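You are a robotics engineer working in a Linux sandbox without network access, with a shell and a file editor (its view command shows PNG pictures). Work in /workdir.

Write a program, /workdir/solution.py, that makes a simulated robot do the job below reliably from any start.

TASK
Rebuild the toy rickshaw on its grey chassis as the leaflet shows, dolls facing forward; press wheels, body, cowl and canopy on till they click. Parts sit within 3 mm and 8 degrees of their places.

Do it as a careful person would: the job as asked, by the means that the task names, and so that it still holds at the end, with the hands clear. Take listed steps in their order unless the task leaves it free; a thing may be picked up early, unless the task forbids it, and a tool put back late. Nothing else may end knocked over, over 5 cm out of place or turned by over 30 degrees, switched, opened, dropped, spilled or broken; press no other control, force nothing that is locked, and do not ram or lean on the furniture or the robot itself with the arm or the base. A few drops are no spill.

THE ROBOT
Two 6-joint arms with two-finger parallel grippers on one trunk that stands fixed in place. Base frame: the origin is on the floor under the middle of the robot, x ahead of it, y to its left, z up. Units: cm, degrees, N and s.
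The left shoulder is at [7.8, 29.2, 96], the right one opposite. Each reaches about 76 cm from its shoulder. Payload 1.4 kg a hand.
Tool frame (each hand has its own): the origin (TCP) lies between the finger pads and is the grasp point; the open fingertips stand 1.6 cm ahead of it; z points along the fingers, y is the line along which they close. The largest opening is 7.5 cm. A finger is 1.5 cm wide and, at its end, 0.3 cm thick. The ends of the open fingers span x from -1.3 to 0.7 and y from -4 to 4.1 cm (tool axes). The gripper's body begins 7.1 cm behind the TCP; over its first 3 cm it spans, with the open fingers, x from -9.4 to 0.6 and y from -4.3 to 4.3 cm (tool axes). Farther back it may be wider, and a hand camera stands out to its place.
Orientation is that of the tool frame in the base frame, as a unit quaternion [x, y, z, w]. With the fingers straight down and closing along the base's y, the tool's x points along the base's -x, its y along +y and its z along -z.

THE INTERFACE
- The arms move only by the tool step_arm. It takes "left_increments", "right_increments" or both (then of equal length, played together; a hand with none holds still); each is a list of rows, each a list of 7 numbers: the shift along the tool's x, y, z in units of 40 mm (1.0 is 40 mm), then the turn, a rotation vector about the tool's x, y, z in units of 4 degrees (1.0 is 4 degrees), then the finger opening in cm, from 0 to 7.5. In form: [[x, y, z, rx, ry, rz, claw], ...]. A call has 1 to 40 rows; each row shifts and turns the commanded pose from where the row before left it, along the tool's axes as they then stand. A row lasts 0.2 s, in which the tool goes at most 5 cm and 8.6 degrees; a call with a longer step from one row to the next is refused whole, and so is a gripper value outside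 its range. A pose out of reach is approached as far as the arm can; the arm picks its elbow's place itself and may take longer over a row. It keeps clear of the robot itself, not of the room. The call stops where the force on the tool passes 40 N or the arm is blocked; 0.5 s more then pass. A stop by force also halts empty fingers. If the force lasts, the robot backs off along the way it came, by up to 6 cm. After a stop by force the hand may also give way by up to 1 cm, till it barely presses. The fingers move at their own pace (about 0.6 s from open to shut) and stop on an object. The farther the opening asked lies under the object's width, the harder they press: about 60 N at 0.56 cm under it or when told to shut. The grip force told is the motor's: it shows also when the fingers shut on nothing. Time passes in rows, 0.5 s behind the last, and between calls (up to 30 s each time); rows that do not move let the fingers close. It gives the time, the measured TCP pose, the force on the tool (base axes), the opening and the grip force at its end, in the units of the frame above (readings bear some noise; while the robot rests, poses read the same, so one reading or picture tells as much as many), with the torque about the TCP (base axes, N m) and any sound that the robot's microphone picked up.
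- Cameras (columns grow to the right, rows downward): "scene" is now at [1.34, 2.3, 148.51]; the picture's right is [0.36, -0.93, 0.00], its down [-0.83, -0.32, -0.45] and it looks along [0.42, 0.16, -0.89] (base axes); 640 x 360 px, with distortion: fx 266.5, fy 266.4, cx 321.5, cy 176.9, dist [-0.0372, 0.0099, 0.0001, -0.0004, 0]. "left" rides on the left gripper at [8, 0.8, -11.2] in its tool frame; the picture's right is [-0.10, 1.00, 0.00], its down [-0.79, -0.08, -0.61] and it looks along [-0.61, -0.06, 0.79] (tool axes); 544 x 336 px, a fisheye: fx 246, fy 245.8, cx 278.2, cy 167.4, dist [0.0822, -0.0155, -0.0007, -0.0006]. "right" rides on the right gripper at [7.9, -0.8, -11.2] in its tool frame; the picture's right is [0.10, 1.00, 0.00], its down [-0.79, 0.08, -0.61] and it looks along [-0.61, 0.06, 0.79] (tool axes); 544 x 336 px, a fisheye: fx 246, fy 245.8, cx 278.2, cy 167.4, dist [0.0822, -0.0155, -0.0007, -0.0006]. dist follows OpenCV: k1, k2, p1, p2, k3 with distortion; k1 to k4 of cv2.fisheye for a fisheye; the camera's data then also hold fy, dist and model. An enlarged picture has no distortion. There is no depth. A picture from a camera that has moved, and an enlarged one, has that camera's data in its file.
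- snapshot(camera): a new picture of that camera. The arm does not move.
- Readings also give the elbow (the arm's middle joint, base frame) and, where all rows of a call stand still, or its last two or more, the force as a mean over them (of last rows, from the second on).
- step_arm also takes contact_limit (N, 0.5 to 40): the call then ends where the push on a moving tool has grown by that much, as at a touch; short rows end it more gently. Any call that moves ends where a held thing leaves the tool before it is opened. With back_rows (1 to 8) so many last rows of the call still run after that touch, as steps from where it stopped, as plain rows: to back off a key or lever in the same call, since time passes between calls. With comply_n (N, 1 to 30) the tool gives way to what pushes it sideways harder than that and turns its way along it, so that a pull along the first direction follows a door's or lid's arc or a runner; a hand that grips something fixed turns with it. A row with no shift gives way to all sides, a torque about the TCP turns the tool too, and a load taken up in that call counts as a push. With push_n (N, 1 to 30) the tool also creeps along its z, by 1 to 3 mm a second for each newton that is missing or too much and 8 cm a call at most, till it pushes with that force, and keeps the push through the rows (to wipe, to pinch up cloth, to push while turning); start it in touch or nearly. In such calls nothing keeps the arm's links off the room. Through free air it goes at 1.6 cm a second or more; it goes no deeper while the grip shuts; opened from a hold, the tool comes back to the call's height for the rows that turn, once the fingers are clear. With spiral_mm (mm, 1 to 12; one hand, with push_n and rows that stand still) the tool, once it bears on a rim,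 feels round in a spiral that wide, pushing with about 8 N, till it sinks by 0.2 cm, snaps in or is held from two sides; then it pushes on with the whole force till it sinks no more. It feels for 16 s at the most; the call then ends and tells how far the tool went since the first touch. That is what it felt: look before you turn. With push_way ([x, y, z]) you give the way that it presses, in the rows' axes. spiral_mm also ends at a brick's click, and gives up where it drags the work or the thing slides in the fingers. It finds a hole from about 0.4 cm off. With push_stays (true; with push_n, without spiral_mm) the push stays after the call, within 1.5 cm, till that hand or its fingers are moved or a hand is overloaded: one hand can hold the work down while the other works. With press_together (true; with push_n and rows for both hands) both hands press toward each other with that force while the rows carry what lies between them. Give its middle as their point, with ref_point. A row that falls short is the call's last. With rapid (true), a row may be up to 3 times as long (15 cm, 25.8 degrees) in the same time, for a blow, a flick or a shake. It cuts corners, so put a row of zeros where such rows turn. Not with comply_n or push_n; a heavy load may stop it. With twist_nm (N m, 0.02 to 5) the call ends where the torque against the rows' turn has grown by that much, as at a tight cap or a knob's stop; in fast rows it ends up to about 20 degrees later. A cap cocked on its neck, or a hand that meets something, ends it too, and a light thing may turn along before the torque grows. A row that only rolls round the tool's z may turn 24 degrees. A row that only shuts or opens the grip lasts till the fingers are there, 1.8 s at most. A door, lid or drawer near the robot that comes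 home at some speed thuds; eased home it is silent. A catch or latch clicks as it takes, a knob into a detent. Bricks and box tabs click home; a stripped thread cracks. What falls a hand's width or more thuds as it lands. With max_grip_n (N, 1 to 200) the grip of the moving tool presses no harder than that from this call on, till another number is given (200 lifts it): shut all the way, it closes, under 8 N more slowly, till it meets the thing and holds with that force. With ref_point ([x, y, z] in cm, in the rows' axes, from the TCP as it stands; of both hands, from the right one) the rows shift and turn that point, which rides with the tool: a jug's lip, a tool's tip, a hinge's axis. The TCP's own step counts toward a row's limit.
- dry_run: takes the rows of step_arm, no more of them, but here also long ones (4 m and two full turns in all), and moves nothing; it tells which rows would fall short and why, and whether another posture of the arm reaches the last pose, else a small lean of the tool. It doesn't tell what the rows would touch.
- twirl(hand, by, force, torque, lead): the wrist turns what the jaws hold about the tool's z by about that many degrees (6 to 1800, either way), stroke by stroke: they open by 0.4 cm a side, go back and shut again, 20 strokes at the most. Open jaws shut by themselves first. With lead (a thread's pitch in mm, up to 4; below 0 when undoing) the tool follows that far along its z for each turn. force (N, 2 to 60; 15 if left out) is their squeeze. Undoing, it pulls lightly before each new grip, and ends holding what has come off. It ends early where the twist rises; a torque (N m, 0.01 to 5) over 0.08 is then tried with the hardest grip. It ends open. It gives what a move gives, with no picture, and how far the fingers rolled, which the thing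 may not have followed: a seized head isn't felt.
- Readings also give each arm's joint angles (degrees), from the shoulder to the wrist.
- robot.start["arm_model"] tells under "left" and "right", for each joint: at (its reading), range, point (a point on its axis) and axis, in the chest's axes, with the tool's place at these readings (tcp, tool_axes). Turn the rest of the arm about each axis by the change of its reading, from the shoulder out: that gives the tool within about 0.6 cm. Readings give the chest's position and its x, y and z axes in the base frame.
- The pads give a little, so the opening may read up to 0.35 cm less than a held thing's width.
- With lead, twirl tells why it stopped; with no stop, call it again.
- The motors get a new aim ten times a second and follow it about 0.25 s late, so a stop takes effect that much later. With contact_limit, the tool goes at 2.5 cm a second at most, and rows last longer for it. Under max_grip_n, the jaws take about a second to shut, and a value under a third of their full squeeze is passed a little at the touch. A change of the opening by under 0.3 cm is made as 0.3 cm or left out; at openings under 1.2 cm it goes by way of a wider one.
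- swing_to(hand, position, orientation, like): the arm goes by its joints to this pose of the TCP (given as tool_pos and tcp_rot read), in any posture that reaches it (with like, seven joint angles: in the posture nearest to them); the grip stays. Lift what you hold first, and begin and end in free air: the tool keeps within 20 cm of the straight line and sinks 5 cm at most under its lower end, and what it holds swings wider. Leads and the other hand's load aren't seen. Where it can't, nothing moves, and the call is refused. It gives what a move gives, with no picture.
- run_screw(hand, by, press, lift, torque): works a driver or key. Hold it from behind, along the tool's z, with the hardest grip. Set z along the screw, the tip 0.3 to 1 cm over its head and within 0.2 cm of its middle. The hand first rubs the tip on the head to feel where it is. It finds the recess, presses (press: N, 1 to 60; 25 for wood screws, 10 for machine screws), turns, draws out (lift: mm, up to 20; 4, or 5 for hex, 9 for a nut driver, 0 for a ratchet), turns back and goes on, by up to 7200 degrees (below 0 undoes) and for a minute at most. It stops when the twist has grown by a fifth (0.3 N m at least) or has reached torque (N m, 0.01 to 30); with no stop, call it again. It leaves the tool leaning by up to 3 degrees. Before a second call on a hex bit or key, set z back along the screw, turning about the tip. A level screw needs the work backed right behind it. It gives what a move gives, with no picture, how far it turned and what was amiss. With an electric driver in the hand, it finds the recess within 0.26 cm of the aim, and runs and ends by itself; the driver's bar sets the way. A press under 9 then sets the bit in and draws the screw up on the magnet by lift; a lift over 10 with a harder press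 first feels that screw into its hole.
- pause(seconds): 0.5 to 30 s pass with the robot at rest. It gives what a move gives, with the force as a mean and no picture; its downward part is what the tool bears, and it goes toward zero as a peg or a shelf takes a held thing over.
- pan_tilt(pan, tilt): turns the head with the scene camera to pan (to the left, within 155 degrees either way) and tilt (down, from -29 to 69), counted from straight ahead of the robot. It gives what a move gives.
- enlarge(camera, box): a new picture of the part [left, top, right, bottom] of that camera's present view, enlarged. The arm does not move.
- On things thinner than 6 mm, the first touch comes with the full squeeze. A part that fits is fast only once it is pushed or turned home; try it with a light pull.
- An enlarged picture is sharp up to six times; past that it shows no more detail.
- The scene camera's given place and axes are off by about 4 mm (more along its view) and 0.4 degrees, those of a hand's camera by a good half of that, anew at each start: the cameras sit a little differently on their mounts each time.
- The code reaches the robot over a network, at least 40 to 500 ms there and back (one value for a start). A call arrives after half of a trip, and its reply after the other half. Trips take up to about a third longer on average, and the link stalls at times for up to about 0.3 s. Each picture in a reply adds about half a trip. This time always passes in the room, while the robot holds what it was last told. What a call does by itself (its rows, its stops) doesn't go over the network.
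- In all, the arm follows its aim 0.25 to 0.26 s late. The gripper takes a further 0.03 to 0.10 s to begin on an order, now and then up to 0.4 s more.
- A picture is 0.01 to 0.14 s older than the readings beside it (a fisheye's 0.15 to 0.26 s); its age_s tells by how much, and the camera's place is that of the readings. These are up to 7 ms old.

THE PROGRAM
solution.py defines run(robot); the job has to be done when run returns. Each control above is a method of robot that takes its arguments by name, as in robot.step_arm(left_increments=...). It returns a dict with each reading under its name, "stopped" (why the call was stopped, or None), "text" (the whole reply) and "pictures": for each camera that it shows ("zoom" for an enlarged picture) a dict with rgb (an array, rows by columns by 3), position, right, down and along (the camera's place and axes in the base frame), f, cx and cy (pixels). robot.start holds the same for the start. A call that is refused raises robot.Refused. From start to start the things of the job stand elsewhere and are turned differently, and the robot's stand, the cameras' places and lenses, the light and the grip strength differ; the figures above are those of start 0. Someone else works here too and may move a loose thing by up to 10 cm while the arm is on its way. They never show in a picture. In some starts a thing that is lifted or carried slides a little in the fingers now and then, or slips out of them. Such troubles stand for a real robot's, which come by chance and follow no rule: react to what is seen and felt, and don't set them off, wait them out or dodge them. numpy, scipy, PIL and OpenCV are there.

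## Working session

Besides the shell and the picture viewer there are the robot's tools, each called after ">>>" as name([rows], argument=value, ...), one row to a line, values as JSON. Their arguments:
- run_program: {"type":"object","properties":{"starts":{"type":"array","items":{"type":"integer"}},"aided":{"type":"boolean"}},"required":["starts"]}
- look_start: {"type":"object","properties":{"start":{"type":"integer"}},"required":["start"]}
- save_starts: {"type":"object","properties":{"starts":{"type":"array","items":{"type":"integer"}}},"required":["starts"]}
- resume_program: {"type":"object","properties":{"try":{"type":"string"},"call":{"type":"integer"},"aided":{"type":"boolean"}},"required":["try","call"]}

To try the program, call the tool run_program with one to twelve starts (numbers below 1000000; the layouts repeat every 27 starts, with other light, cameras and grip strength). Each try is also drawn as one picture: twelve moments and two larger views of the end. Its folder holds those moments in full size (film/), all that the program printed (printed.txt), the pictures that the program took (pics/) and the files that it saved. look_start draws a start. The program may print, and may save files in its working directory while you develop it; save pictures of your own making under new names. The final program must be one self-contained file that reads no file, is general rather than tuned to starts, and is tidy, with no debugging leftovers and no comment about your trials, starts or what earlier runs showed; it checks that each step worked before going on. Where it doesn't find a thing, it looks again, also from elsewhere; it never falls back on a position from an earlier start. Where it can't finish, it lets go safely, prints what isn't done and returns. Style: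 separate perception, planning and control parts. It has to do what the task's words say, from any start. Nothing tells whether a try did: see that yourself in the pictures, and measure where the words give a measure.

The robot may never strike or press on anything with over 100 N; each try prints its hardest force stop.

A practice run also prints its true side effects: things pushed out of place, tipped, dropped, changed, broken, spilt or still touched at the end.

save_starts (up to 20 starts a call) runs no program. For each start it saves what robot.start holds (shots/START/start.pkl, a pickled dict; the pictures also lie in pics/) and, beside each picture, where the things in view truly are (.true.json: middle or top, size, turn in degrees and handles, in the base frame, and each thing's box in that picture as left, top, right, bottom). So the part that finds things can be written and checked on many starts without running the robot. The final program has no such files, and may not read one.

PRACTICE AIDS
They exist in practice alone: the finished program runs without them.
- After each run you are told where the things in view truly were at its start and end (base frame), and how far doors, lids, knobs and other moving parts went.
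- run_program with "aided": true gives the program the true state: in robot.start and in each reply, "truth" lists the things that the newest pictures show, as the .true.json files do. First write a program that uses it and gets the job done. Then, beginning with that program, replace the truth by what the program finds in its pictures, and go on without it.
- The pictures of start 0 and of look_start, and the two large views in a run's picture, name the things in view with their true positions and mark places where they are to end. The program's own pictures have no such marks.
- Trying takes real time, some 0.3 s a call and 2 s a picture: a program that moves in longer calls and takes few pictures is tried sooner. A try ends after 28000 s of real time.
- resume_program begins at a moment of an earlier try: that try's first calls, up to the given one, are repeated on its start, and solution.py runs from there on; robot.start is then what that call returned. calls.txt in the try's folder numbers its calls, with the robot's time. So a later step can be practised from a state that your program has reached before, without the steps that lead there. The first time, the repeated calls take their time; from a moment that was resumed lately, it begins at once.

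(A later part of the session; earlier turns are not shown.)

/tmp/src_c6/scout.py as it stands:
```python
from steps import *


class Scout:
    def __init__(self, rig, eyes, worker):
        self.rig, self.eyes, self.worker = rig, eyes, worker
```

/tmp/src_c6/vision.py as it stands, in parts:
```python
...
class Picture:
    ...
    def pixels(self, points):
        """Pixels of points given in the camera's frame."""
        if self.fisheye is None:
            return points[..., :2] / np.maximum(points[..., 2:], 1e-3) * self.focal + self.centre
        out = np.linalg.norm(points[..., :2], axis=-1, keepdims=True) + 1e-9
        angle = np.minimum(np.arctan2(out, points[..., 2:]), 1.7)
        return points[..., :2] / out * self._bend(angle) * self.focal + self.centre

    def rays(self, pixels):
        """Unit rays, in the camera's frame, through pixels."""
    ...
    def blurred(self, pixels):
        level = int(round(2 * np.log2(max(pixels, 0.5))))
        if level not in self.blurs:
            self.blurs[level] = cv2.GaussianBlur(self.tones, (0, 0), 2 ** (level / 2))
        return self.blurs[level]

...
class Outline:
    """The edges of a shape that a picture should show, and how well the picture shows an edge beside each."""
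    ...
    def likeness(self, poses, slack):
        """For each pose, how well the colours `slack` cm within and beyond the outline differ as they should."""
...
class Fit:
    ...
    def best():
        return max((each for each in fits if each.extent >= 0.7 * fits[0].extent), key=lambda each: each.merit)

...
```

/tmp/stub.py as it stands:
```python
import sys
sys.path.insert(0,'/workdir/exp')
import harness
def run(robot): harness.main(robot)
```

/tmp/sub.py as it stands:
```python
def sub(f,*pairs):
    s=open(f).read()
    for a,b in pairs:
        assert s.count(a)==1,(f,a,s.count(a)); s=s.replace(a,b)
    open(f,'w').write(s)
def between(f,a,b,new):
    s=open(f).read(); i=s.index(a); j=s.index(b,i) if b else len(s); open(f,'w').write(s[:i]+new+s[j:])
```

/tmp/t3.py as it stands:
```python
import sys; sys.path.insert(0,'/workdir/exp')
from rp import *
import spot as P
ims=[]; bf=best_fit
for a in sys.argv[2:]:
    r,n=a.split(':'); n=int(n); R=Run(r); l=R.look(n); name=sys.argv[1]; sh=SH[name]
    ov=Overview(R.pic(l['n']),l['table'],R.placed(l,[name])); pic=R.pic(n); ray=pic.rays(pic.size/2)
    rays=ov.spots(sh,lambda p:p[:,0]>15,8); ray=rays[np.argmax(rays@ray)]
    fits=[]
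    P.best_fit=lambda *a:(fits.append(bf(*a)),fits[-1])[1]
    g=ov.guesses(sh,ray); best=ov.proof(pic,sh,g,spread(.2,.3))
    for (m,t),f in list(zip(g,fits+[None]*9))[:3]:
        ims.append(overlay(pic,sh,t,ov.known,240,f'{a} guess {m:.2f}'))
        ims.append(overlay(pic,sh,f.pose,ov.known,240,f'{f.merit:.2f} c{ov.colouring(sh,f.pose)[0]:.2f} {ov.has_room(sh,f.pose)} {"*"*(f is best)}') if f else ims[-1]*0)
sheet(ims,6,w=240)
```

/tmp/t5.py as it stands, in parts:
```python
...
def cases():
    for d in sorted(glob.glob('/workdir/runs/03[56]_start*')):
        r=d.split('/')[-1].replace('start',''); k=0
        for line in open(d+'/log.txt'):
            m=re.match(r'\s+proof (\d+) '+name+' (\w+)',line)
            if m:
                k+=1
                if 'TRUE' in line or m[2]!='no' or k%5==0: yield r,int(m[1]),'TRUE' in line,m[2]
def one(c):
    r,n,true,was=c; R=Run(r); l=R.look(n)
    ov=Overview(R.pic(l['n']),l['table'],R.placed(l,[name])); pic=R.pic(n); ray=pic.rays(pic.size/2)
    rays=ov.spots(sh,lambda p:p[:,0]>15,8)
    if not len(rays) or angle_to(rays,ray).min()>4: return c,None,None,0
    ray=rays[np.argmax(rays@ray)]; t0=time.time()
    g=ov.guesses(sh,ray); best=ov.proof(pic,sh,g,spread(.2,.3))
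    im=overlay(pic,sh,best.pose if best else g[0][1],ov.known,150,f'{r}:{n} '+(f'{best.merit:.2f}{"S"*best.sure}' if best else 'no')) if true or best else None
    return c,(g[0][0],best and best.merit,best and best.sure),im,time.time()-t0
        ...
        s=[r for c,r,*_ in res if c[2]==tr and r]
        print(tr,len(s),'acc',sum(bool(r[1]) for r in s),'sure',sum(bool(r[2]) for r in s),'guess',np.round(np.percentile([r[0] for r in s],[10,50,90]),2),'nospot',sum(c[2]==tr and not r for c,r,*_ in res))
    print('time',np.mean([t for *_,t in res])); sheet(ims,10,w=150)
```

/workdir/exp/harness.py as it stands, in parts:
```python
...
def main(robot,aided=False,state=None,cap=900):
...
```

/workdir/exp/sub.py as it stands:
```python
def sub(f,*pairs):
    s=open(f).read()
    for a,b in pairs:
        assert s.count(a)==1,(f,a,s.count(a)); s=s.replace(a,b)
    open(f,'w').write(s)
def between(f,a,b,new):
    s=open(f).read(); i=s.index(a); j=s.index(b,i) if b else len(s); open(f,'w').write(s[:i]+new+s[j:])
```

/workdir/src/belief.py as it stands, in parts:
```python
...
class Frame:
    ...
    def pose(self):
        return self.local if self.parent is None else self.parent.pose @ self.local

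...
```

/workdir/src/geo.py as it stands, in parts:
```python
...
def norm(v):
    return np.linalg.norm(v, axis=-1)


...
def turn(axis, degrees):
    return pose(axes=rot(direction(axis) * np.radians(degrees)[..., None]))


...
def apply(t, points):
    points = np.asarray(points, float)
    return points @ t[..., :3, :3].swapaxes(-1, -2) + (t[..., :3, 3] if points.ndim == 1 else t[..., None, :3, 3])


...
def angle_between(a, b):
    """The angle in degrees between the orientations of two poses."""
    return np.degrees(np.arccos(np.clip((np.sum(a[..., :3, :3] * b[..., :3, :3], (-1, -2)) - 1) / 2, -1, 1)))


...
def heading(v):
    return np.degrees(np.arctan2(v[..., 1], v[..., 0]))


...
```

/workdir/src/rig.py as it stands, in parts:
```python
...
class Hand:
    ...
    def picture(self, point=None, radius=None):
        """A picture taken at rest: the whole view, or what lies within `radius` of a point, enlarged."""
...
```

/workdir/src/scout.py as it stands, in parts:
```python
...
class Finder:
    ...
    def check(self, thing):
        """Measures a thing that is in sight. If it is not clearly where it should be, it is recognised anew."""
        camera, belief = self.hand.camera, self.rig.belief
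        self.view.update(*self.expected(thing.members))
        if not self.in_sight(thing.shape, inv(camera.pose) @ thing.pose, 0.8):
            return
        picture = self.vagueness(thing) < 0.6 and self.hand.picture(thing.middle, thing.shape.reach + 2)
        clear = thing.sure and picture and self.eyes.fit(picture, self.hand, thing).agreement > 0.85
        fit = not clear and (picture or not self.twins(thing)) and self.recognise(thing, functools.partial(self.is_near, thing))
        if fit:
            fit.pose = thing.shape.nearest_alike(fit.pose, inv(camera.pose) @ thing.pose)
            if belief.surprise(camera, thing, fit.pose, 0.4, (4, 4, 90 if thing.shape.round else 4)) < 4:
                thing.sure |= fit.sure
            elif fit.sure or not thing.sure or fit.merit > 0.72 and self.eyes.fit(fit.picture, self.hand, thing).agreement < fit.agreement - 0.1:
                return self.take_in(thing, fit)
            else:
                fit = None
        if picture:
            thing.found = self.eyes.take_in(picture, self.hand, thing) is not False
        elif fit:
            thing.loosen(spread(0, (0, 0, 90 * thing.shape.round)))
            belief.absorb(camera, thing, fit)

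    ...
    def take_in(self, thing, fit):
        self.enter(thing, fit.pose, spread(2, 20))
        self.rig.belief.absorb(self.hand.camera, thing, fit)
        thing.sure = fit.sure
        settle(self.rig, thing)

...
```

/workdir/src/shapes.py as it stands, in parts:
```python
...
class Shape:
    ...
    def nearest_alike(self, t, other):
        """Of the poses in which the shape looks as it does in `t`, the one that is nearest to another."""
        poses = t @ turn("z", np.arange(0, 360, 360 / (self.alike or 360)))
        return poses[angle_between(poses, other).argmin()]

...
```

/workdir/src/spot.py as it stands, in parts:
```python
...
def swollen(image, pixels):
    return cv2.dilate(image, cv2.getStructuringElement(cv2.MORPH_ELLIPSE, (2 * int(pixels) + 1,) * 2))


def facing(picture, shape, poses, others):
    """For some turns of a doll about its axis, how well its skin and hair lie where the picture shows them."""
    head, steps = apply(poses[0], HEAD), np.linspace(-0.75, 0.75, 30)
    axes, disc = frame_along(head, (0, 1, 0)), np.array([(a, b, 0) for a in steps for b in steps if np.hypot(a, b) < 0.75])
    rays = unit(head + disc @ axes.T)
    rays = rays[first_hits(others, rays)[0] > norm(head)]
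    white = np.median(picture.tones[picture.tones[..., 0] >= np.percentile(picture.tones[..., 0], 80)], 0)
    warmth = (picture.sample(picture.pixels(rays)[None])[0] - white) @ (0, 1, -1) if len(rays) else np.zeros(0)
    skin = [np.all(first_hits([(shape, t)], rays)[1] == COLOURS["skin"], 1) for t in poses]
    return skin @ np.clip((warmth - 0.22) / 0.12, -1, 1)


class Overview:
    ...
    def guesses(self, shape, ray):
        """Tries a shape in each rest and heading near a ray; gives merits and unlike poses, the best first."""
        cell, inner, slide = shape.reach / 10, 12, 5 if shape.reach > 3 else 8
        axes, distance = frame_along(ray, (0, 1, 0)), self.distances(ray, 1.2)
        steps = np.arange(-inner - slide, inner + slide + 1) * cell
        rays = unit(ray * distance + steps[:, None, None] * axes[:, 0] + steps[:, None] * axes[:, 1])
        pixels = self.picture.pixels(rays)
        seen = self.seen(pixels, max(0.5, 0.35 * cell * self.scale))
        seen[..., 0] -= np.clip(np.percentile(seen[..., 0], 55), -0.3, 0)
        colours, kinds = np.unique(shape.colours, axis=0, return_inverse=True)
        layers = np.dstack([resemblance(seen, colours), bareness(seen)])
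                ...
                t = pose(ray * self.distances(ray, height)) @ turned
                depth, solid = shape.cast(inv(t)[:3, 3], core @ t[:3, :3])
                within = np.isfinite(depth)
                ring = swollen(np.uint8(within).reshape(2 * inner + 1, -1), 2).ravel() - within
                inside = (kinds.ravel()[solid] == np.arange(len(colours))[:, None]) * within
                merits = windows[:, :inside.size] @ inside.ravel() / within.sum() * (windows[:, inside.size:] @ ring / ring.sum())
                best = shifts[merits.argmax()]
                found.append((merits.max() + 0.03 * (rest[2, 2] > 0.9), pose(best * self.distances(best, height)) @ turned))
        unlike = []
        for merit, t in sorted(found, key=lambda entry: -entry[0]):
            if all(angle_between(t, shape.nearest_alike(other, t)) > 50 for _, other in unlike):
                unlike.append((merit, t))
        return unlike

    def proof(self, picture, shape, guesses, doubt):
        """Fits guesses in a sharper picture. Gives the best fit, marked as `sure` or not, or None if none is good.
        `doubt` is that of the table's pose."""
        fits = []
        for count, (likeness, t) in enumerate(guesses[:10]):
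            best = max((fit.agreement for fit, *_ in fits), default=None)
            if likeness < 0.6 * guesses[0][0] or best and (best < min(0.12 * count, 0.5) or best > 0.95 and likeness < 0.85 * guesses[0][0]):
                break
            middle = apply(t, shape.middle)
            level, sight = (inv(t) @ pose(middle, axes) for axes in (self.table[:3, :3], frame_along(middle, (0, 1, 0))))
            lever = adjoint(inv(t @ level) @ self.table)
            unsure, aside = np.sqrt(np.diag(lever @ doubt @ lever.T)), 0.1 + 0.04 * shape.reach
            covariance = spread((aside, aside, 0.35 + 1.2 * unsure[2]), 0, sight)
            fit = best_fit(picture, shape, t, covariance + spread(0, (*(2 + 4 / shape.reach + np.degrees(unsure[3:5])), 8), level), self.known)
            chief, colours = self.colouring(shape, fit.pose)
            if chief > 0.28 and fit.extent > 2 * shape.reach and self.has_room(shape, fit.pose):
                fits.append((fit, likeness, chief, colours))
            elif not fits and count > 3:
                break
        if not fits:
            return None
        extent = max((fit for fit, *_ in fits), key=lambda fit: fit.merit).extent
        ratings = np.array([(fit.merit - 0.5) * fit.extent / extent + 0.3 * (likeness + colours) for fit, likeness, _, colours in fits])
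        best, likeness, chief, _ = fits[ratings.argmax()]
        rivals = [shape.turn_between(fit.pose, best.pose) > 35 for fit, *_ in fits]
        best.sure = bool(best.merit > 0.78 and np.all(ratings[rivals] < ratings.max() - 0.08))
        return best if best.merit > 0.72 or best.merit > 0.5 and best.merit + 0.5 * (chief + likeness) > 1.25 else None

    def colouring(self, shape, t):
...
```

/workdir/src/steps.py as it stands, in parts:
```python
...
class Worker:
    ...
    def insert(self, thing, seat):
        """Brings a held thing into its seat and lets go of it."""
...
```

```bash
cd /workdir; cp src/spot.py /tmp/spot_old.py; cat > /tmp/e.py <<'E'
exec(open('/tmp/sub.py').read())
sub('src/spot.py',("5 if shape.reach > 3 else 8","7"),
('gives merits and unlike poses, the best first."""','gives merits and poses, the best first."""'),
("""        unlike = []
        for merit, t in sorted(found, key=lambda entry: -entry[0]):
            if all(angle_between(t, shape.nearest_alike(other, t)) > 50 for _, other in unlike):
                unlike.append((merit, t))
        return unlike
""","""        return sorted(found, key=lambda entry: -entry[0])

    def sharpened(self, picture, shape, guesses):
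        \"\"\"Slides guesses to where their outlines stand out best in a sharper picture; keeps the unlike ones.\"\"\"
        steps, found, unlike = np.arange(-6, 7) * 0.23, [], []
        slides = np.stack(np.meshgrid(steps, steps, 0), -1).reshape(-1, 3)
        for merit, t in guesses[:60]:
            outline = Outline(picture, shape, t, (), 60)
            if merit > 0.6 * guesses[0][0] and outline.distinct.sum() > 5:
                poses = pose(slides @ self.table[:3, :3].T) @ t
                gains = outline.likeness(poses, 0.2) - 0.04 * norm(slides)
                found.append(((merit + gains.max()) / 2, poses[gains.argmax()]))
        for merit, t in sorted(found, key=lambda entry: -entry[0]):
            if all(angle_between(t, shape.nearest_alike(other, t)) > 50 for _, other in unlike):
                unlike.append((merit, t))
        return unlike
"""),
("""        fits = []
        for count, (likeness, t) in""","""        fits, guesses = [], self.sharpened(picture, shape, guesses)
        for count, (likeness, t) in"""))
E
python /tmp/e.py; time python /tmp/t5.py handlebar 2>&1 | tail -3
```

```text
True 47 acc 34 sure 13 guess [0.51 0.6  0.65] nospot 3
False 37 acc 2 sure 0 guess [0.27 0.39 0.51] nospot 16
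time 0.6183790697634799
real	0m42.618s
user	1m22.579s
sys	0m0.683s
```

```bash
cd /workdir; diff /tmp/spot_old.py src/spot.py | head -50; ls -la /tmp/a.png
```

```text
89,90c89,90
<         """Tries a shape in each rest and heading near a ray; gives merits and unlike poses, the best first."""
<         cell, inner, slide = shape.reach / 10, 12, 5 if shape.reach > 3 else 8
---
>         """Tries a shape in each rest and heading near a ray; gives merits and poses, the best first."""
>         cell, inner, slide = shape.reach / 10, 12, 7
117c117,128
<         unlike = []
---
>         return sorted(found, key=lambda entry: -entry[0])
> 
>     def sharpened(self, picture, shape, guesses):
>         """Slides guesses to where their outlines stand out best in a sharper picture; keeps the unlike ones."""
>         steps, found, unlike = np.arange(-6, 7) * 0.23, [], []
>         slides = np.stack(np.meshgrid(steps, steps, 0), -1).reshape(-1, 3)
>         for merit, t in guesses[:60]:
>             outline = Outline(picture, shape, t, (), 60)
>             if merit > 0.6 * guesses[0][0] and outline.distinct.sum() > 5:
>                 poses = pose(slides @ self.table[:3, :3].T) @ t
>                 gains = outline.likeness(poses, 0.2) - 0.04 * norm(slides)
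>                 found.append(((merit + gains.max()) / 2, poses[gains.argmax()]))
126c137
<         fits = []
---
>         fits, guesses = [], self.sharpened(picture, shape, guesses)
-rw-r--r-- 1 agent agent 1891960 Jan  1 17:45 /tmp/a.png
```

View /tmp/a.png

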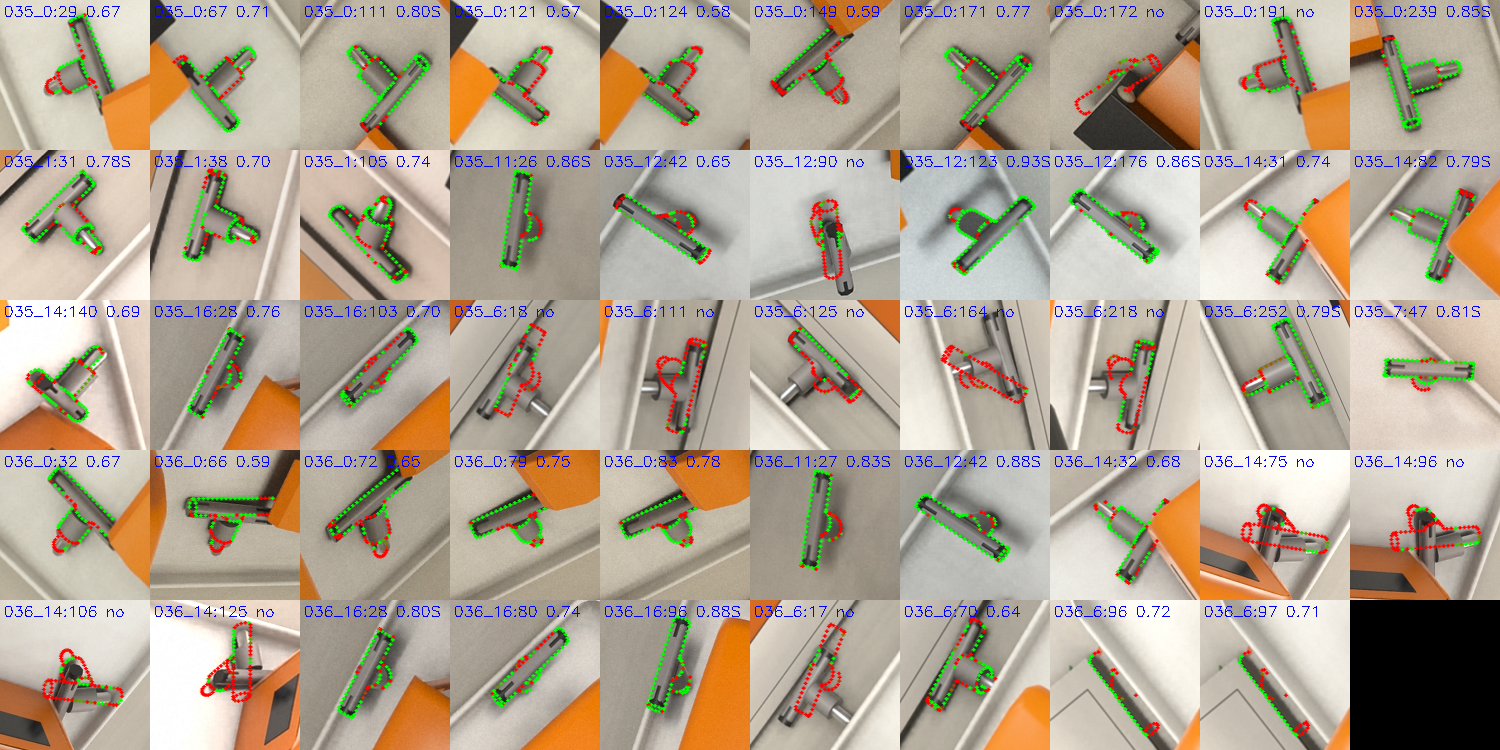

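```bash
cd /workdir; sed -i 's/g=ov.guesses(sh,ray); best=ov.proof(pic,sh,g,spread(.2,.3))/g=ov.guesses(sh,ray); best=ov.proof(pic,sh,g,spread(.2,.3)); g=ov.sharpened(pic,sh,g)/' /tmp/t3.py; python /tmp/t3.py handlebar 036_6:17 035_6:125 035_6:164 036_14:75 2>&1 | tail -3
```

```text
(no output)
```

View /tmp/a.png

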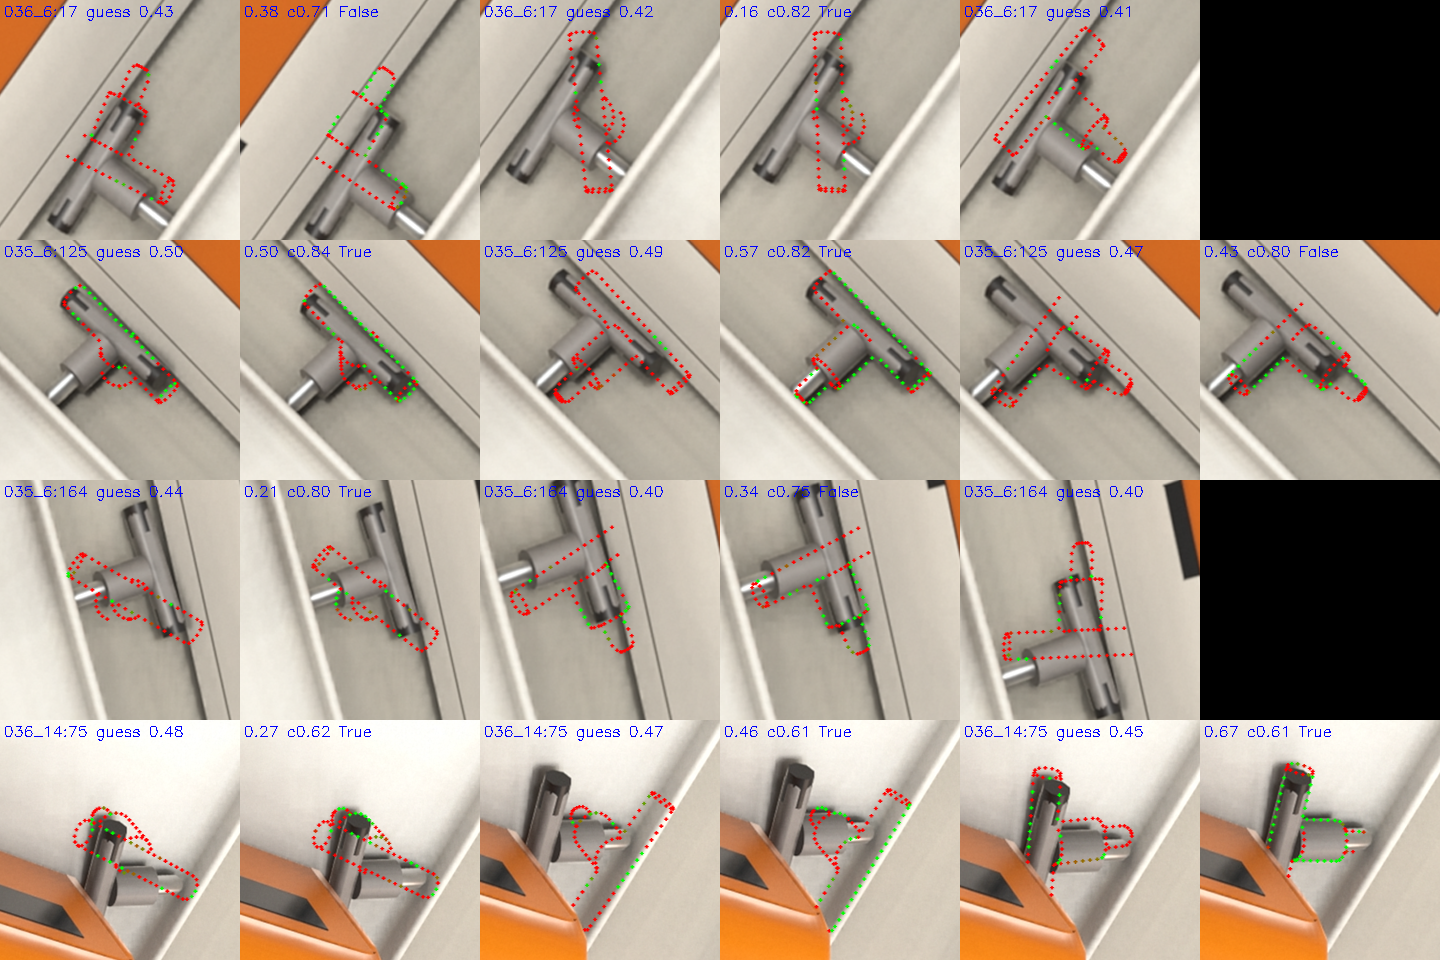

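```bash
cd /workdir; cat > /tmp/e.py <<'E'
exec(open('/tmp/sub.py').read())
between('src/spot.py',"        steps, found, unlike = np.arange(-6, 7)","        for merit, t in sorted(found, key=lambda entry: -entry[0]):\n            if all(","""        scale, found, unlike = picture.focal[0] / norm(apply(guesses[0][1], shape.middle)), [], []
        maps, steps = edge_maps(picture, (0.06 + 0.025 * shape.reach) * scale), np.rint(np.linspace(-1.4, 1.4, 25) * scale)
        slides = np.stack(np.meshgrid(steps, steps), -1).reshape(-1, 2)
        for merit, t in guesses[:70]:
            outline = Outline(picture, shape, t, (), 50)
            if merit > 0.55 * guesses[0][0] and outline.distinct.sum() > 5:
                ways = np.rint(heading(outline.outward * np.sign(outline.contrast[:, :1])) / 22.5).astype(int) % 16
                columns, rows = np.clip(outline.pixel + slides[:, None], 0, picture.size - 1).astype(int).transpose(2, 0, 1)
                gains = np.average(maps[ways, rows, columns], 1, outline.weight * outline.distinct) - 0.04 * norm(slides) / scale
                middle = apply(t, shape.middle)
                ray = picture.rays(picture.pixels(middle) + slides[gains.argmax()])
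                found.append(((merit + 2 * gains.max()) / 3, pose(ray * (middle @ self.table[:3, 2]) / (ray @ self.table[:3, 2]) - middle) @ t))
""")
sub('src/spot.py',("def facing(","""def edge_maps(picture, slack):
    \"\"\"For sixteen directions, how clearly the picture grows lighter that way within so many pixels of each one.\"\"\"
    slopes = np.dstack(np.gradient(picture.blurred(1)[..., 0])[::-1])
    turned = (slopes @ axes for axes in np.float32(turn("z", np.arange(16) * 22.5)[:, :2, :2]))
    clear = (np.maximum(each[..., 0] - 1.2 * np.abs(each[..., 1]) - 0.004, 0) for each in turned)
    return np.array([cv2.GaussianBlur(swollen(each / (each + 0.015), slack), (0, 0), slack / 2) for each in clear])


def facing("""))
E
python /tmp/e.py; sed -n 124,150p src/spot.py; time python /tmp/t5.py handlebar 2>&1 | tail -3
```

```text
                found.append((merits.max() + 0.03 * (rest[2, 2] > 0.9), pose(best * self.distances(best, height)) @ turned))
        return sorted(found, key=lambda entry: -entry[0])

    def sharpened(self, picture, shape, guesses):
        """Slides guesses to where their outlines stand out best in a sharper picture; keeps the unlike ones."""
        scale, found, unlike = picture.focal[0] / norm(apply(guesses[0][1], shape.middle)), [], []
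        maps, steps = edge_maps(picture, (0.06 + 0.025 * shape.reach) * scale), np.rint(np.linspace(-1.4, 1.4, 25) * scale)
        slides = np.stack(np.meshgrid(steps, steps), -1).reshape(-1, 2)
        for merit, t in guesses[:70]:
            outline = Outline(picture, shape, t, (), 50)
            if merit > 0.55 * guesses[0][0] and outline.distinct.sum() > 5:
                ways = np.rint(heading(outline.outward * np.sign(outline.contrast[:, :1])) / 22.5).astype(int) % 16
                columns, rows = np.clip(outline.pixel + slides[:, None], 0, picture.size - 1).astype(int).transpose(2, 0, 1)
                gains = np.average(maps[ways, rows, columns], 1, outline.weight * outline.distinct) - 0.04 * norm(slides) / scale
                middle = apply(t, shape.middle)
                ray = picture.rays(picture.pixels(middle) + slides[gains.argmax()])
                found.append(((merit + 2 * gains.max()) / 3, pose(ray * (middle @ self.table[:3, 2]) / (ray @ self.table[:3, 2]) - middle) @ t))
        for merit, t in sorted(found, key=lambda entry: -entry[0]):
            if all(angle_between(t, shape.nearest_alike(other, t)) > 50 for _, other in unlike):
                unlike.append((merit, t))
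        return unlike

    def proof(self, picture, shape, guesses, doubt):
        """Fits guesses in a sharper picture. Gives the best fit, marked as `sure` or not, or None if none is good.
        `doubt` is that of the table's pose."""
        fits, guesses = [], self.sharpened(picture, shape, guesses)
        for count, (likeness, t) in enumerate(guesses[:10]):
True 47 acc 44 sure 15 guess [0.51 0.6  0.65] nospot 3
False 37 acc 2 sure 0 guess [0.27 0.39 0.51] nospot 16
time 0.6499120309514906
real	0m43.890s
user	1m24.011s
sys	0m1.263s
```

View /tmp/a.png

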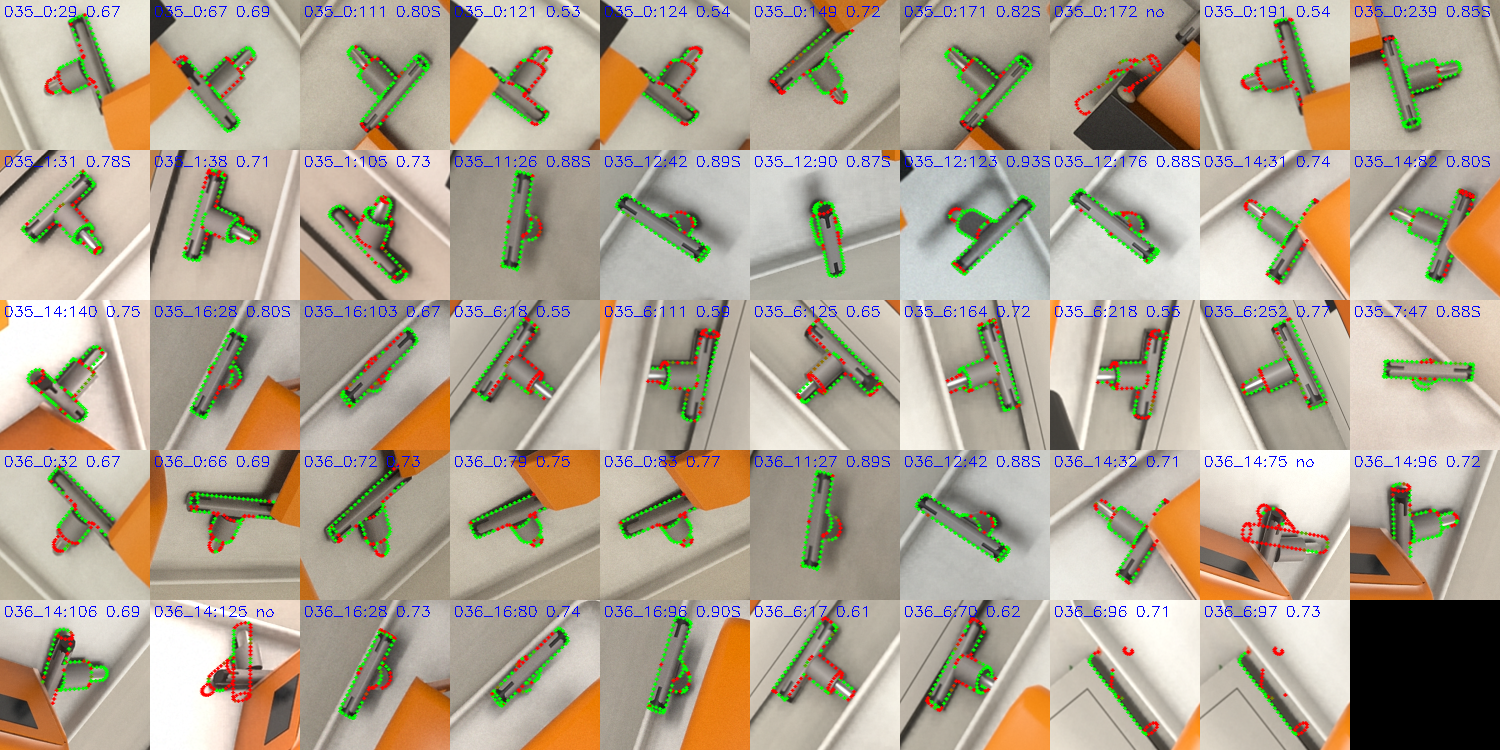

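```bash
cd /workdir; cat > /tmp/e.py <<'E'
exec(open('/tmp/sub.py').read())
sub('src/spot.py',("""        best.sure = bool(best.merit > 0.78 and np.all(ratings[rivals] < ratings.max() - 0.08))
        return best if best.merit > 0.72 or best.merit > 0.5 and best.merit + 0.5 * (chief + likeness) > 1.25 else None
""","""        merit = best.merit * min(1, 0.25 + best.extent / Outline(picture, shape, best.pose).weight.sum())
        best.sure = bool(merit > 0.78 and np.all(ratings[rivals] < ratings.max() - 0.08))
        return best if merit > 0.72 or merit > 0.5 and merit + 0.5 * (chief + likeness) > 1.25 else None
"""))
sub('src/scout.py',("""            thing.found = self.eyes.take_in(picture, self.hand, thing) is not False
""","""            doubted = not (thing.sure or fit) and self.eyes.fit(picture, self.hand, thing).agreement < 0.75
            thing.found = not doubted and self.eyes.take_in(picture, self.hand, thing) is not False
"""))
E
python /tmp/e.py; sed -i "s/k%5==0/k%9==0/; s/03\[56\]_start/036_start/; s/' (.w+)'/r' (\\\\w+)'/" /tmp/t5.py; cp src/spot.py /tmp/spot_new.py
for n in handlebar wheel driver passenger suitcase canopy cowl seat bench body chassis; do echo "== $n new: $(python /tmp/t5.py $n 2>&1 | tail -3 | tr '\n' ' ' | cut -c1-170)"; cp /tmp/a.png /tmp/a_$n.png; cat runs/036_start*/log.txt | grep "proof [0-9]* $n" | awk '{t=($NF=="TRUE")?"T":"F"; c[t" "$4]++} END{for(k in c) printf "%s:%d ",k,c[k]; print ""}'; done
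```

```text
== handlebar new: True 17 acc 15 sure 3 guess [0.51 0.57 0.64] nospot 1 False 5 acc 0 sure 0 guess [0.37 0.48 0.51] nospot 0 time 0.7592762553173563 
T UNSURE:8 F UNSURE:2 T OK:3 F no:52 T no:7 
== wheel new:     slices_having_nans = np.isnan(arr[-1, ...])                                   ~~~^^^^^^^^^ IndexError: index -1 is out of bounds for axis 0 with size 0 
T UNSURE:9 T OK:30 F no:11 T no:1 
== driver new:     slices_having_nans = np.isnan(arr[-1, ...])                                   ~~~^^^^^^^^^ IndexError: index -1 is out of bounds for axis 0 with size 0 
T OK:9 F no:4 T no:1 
== passenger new:     slices_having_nans = np.isnan(arr[-1, ...])                                   ~~~^^^^^^^^^ IndexError: index -1 is out of bounds for axis 0 with size 0 
T OK:11 
== suitcase new:     slices_having_nans = np.isnan(arr[-1, ...])                                   ~~~^^^^^^^^^ IndexError: index -1 is out of bounds for axis 0 with size 0 
T OK:6 
== canopy new:     slices_having_nans = np.isnan(arr[-1, ...])                                   ~~~^^^^^^^^^ IndexError: index -1 is out of bounds for axis 0 with size 0 
T UNSURE:15 T OK:2 F no:1 
== cowl new:     slices_having_nans = np.isnan(arr[-1, ...])                                   ~~~^^^^^^^^^ IndexError: index -1 is out of bounds for axis 0 with size 0 
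T UNSURE:1 T OK:10 F no:13 
== seat new:     slices_having_nans = np.isnan(arr[-1, ...])                                   ~~~^^^^^^^^^ IndexError: index -1 is out of bounds for axis 0 with size 0 
T UNSURE:4 T OK:8 F no:1 
== bench new:     slices_having_nans = np.isnan(arr[-1, ...])                                   ~~~^^^^^^^^^ IndexError: index -1 is out of bounds for axis 0 with size 0 
T UNSURE:1 T OK:6 
== body new:     slices_having_nans = np.isnan(arr[-1, ...])                                   ~~~^^^^^^^^^ IndexError: index -1 is out of bounds for axis 0 with size 0 
T OK:8 F no:11 
== chassis new:     slices_having_nans = np.isnan(arr[-1, ...])                                   ~~~^^^^^^^^^ IndexError: index -1 is out of bounds for axis 0 with size 0 
T UNSURE:14 T OK:3 F no:20 T no:1 
```

```bash
cd /workdir; sed -i "s/np.percentile(\[r\[0\] for r in s\]/np.percentile([r[0] for r in s] or [0]/; s/sheet(ims,10,w=150)/sheet(ims[:12],12,w=125)/; s/ov.known,150/ov.known,125/" /tmp/t5.py; sed -i "s/if 'TRUE' in line or m\[2\]!='no' or k%9==0/if 'TRUE' in line or m[2]!='no' or k%3==0/" /tmp/t5.py
for n in wheel driver passenger suitcase canopy cowl seat bench body chassis; do echo "== $n: $(python /tmp/t5.py $n 2>&1 | tail -3 | tr '\n' ' ' | sed 's/guess \[[^]]*\]//g' | cut -c1-110)"; cp /tmp/a.png /tmp/a_$n.png; done; python - <<'E'
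import cv2,numpy as np
ims=[cv2.imread(f'/tmp/a_{n}.png') for n in 'wheel driver passenger suitcase canopy cowl seat bench body chassis'.split()]
cv2.imwrite('/tmp/a.png',np.vstack([np.pad(i,((0,0),(0,1500-i.shape[1]),(0,0))) for i in ims]))
E
```

```text
== wheel: True 38 acc 37 sure 29  nospot 2 False 2 acc 0 sure 0  nospot 2 time 0.40253389423543756 
== driver: True 10 acc 9 sure 9  nospot 0 False 0 acc 0 sure 0  nospot 0 time 1.3070775747299195 
== passenger: True 11 acc 11 sure 11  nospot 0 False 0 acc 0 sure 0  nospot 0 time 1.6086830442601985 
== suitcase: True 6 acc 6 sure 6  nospot 0 False 0 acc 0 sure 0  nospot 0 time 0.6070805390675863 
== canopy: True 9 acc 9 sure 1  nospot 8 False 0 acc 0 sure 0  nospot 0 time 1.556529634139117 
== cowl: True 10 acc 10 sure 8  nospot 1 False 0 acc 0 sure 0  nospot 4 time 1.3676612536112467 
== seat: True 12 acc 12 sure 9  nospot 0 False 0 acc 0 sure 0  nospot 0 time 0.8194089333216349 
== bench: True 7 acc 7 sure 7  nospot 0 False 0 acc 0 sure 0  nospot 0 time 0.3698976721082415 
== body: True 7 acc 7 sure 7  nospot 1 False 2 acc 0 sure 0  nospot 1 time 3.0735281597484243 
== chassis: True 16 acc 15 sure 2  nospot 2 False 2 acc 0 sure 0  nospot 5 time 1.633216037750244 
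```

View /tmp/a.png

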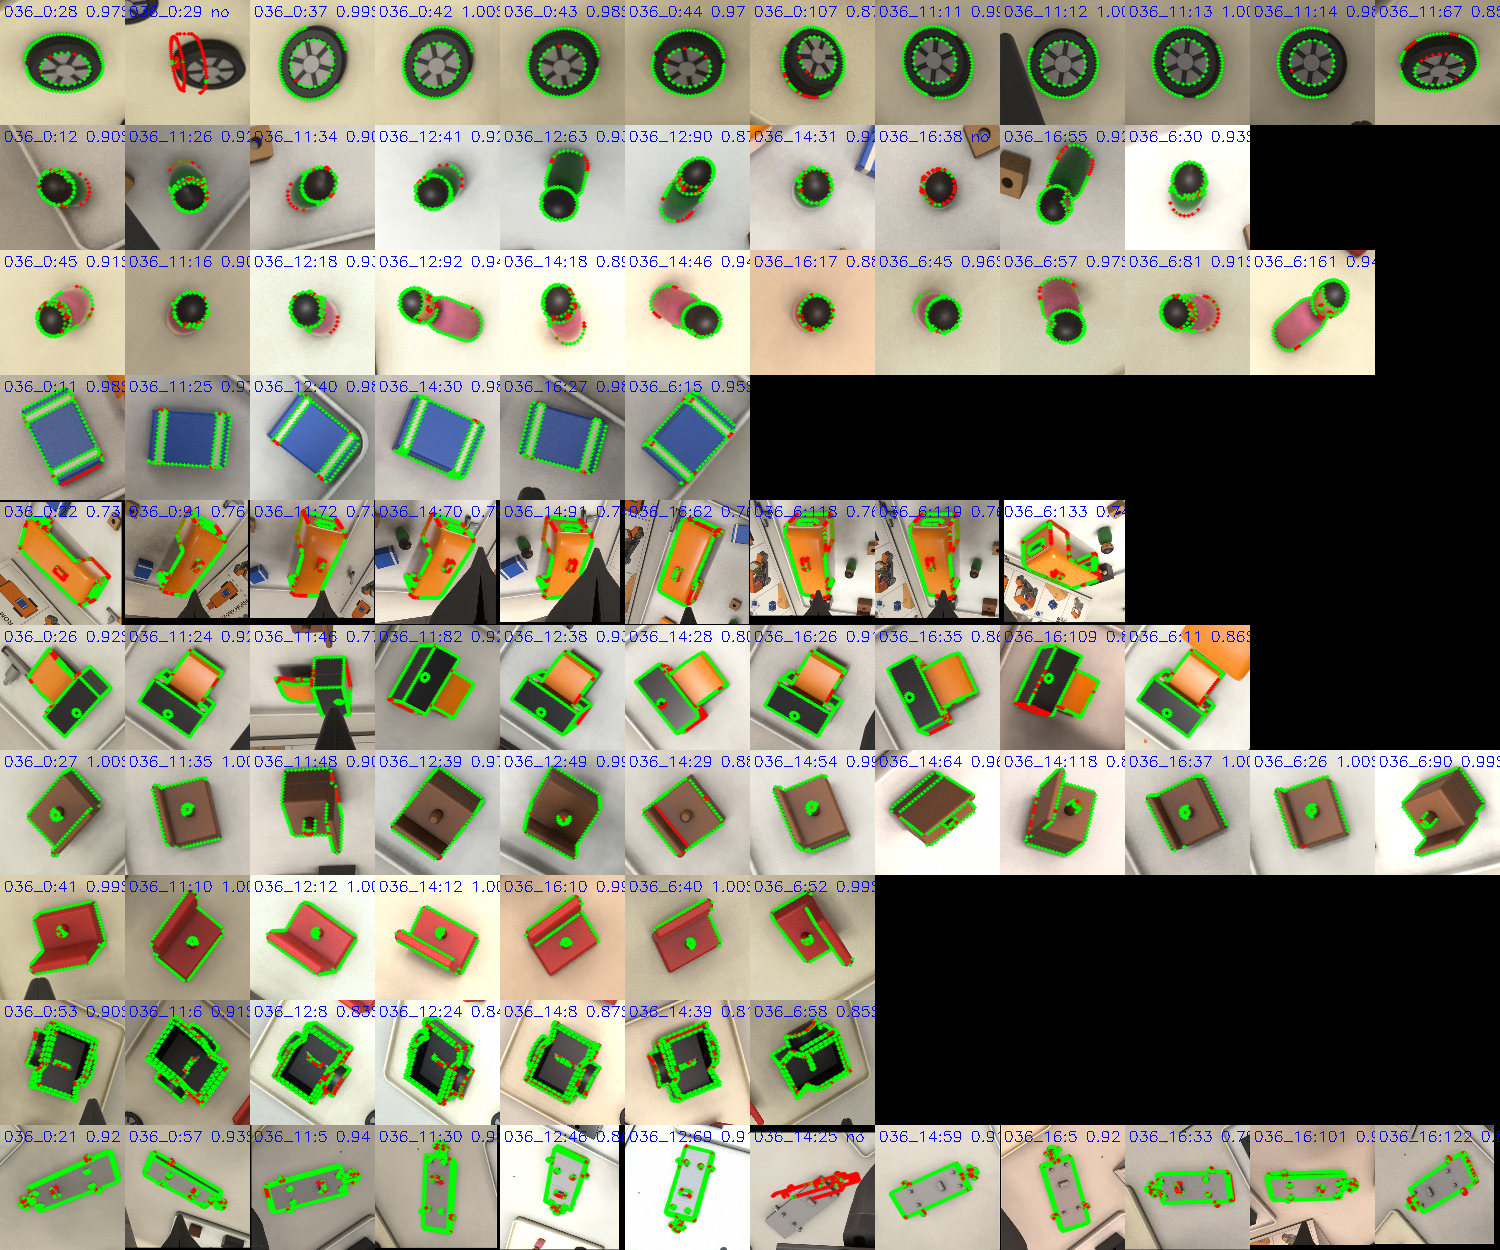

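```bash
cd /workdir; cat > solution.py <<'E'
import sys; sys.path.insert(0,'/workdir/exp')
import harness
def run(robot):
    harness.main(robot, cap=1400)
E
cp solution.py /tmp/stub.py; cp /tmp/t5.py exp/t5.py; cat exp/lg.sh; grep -h "^END" runs/036_start*/log.txt; df -h /workdir | tail -1
```

```text
# lg.sh RUN_START [from to]  summary, or the full log between two calls
f=/workdir/runs/${1/_/_start}/log.txt
if [ -z "$2" ]; then echo "== $1"; grep -E "CHECKPOINT|PRINT|STOP|SOUND|MISSED|BLOCKED|SHORT|Error|END|CHEAT|  put |hand_over|pushed.*False" $f | sed -E 's/CHECKPOINT/CP/; s/ clock.*//; s/ +/ /g; s/ at \[.*//; s/ ag .*//; s/Trying to [^:]*://; s/PRINT/!!/' | cut -c1-${W:-70} | awk '{printf "%s%s",($1=="CP"?"\n":" |"),$0}' | cut -c1-${L:-600}; echo
else awk -v a=$2 -v b=$3 '{for(i=1;i<=NF&&i<5;i++) if($i ~ /^[0-9]+$/){n=$i;break}; if(n>=a&&n<=b) print}' $f | sed -E 's/ +/ /g; s/\[ /[/g; s/ \]/]/g' | cut -c1-${W:-170}; fi
END 118 203.2 124
END 109 204.7 106
END 104 156.9 98
END 144 211.9 124
END 143 208.4 124
END 171 262.6 156
/dev/vda        252G  6.6G   75G   9% /
```

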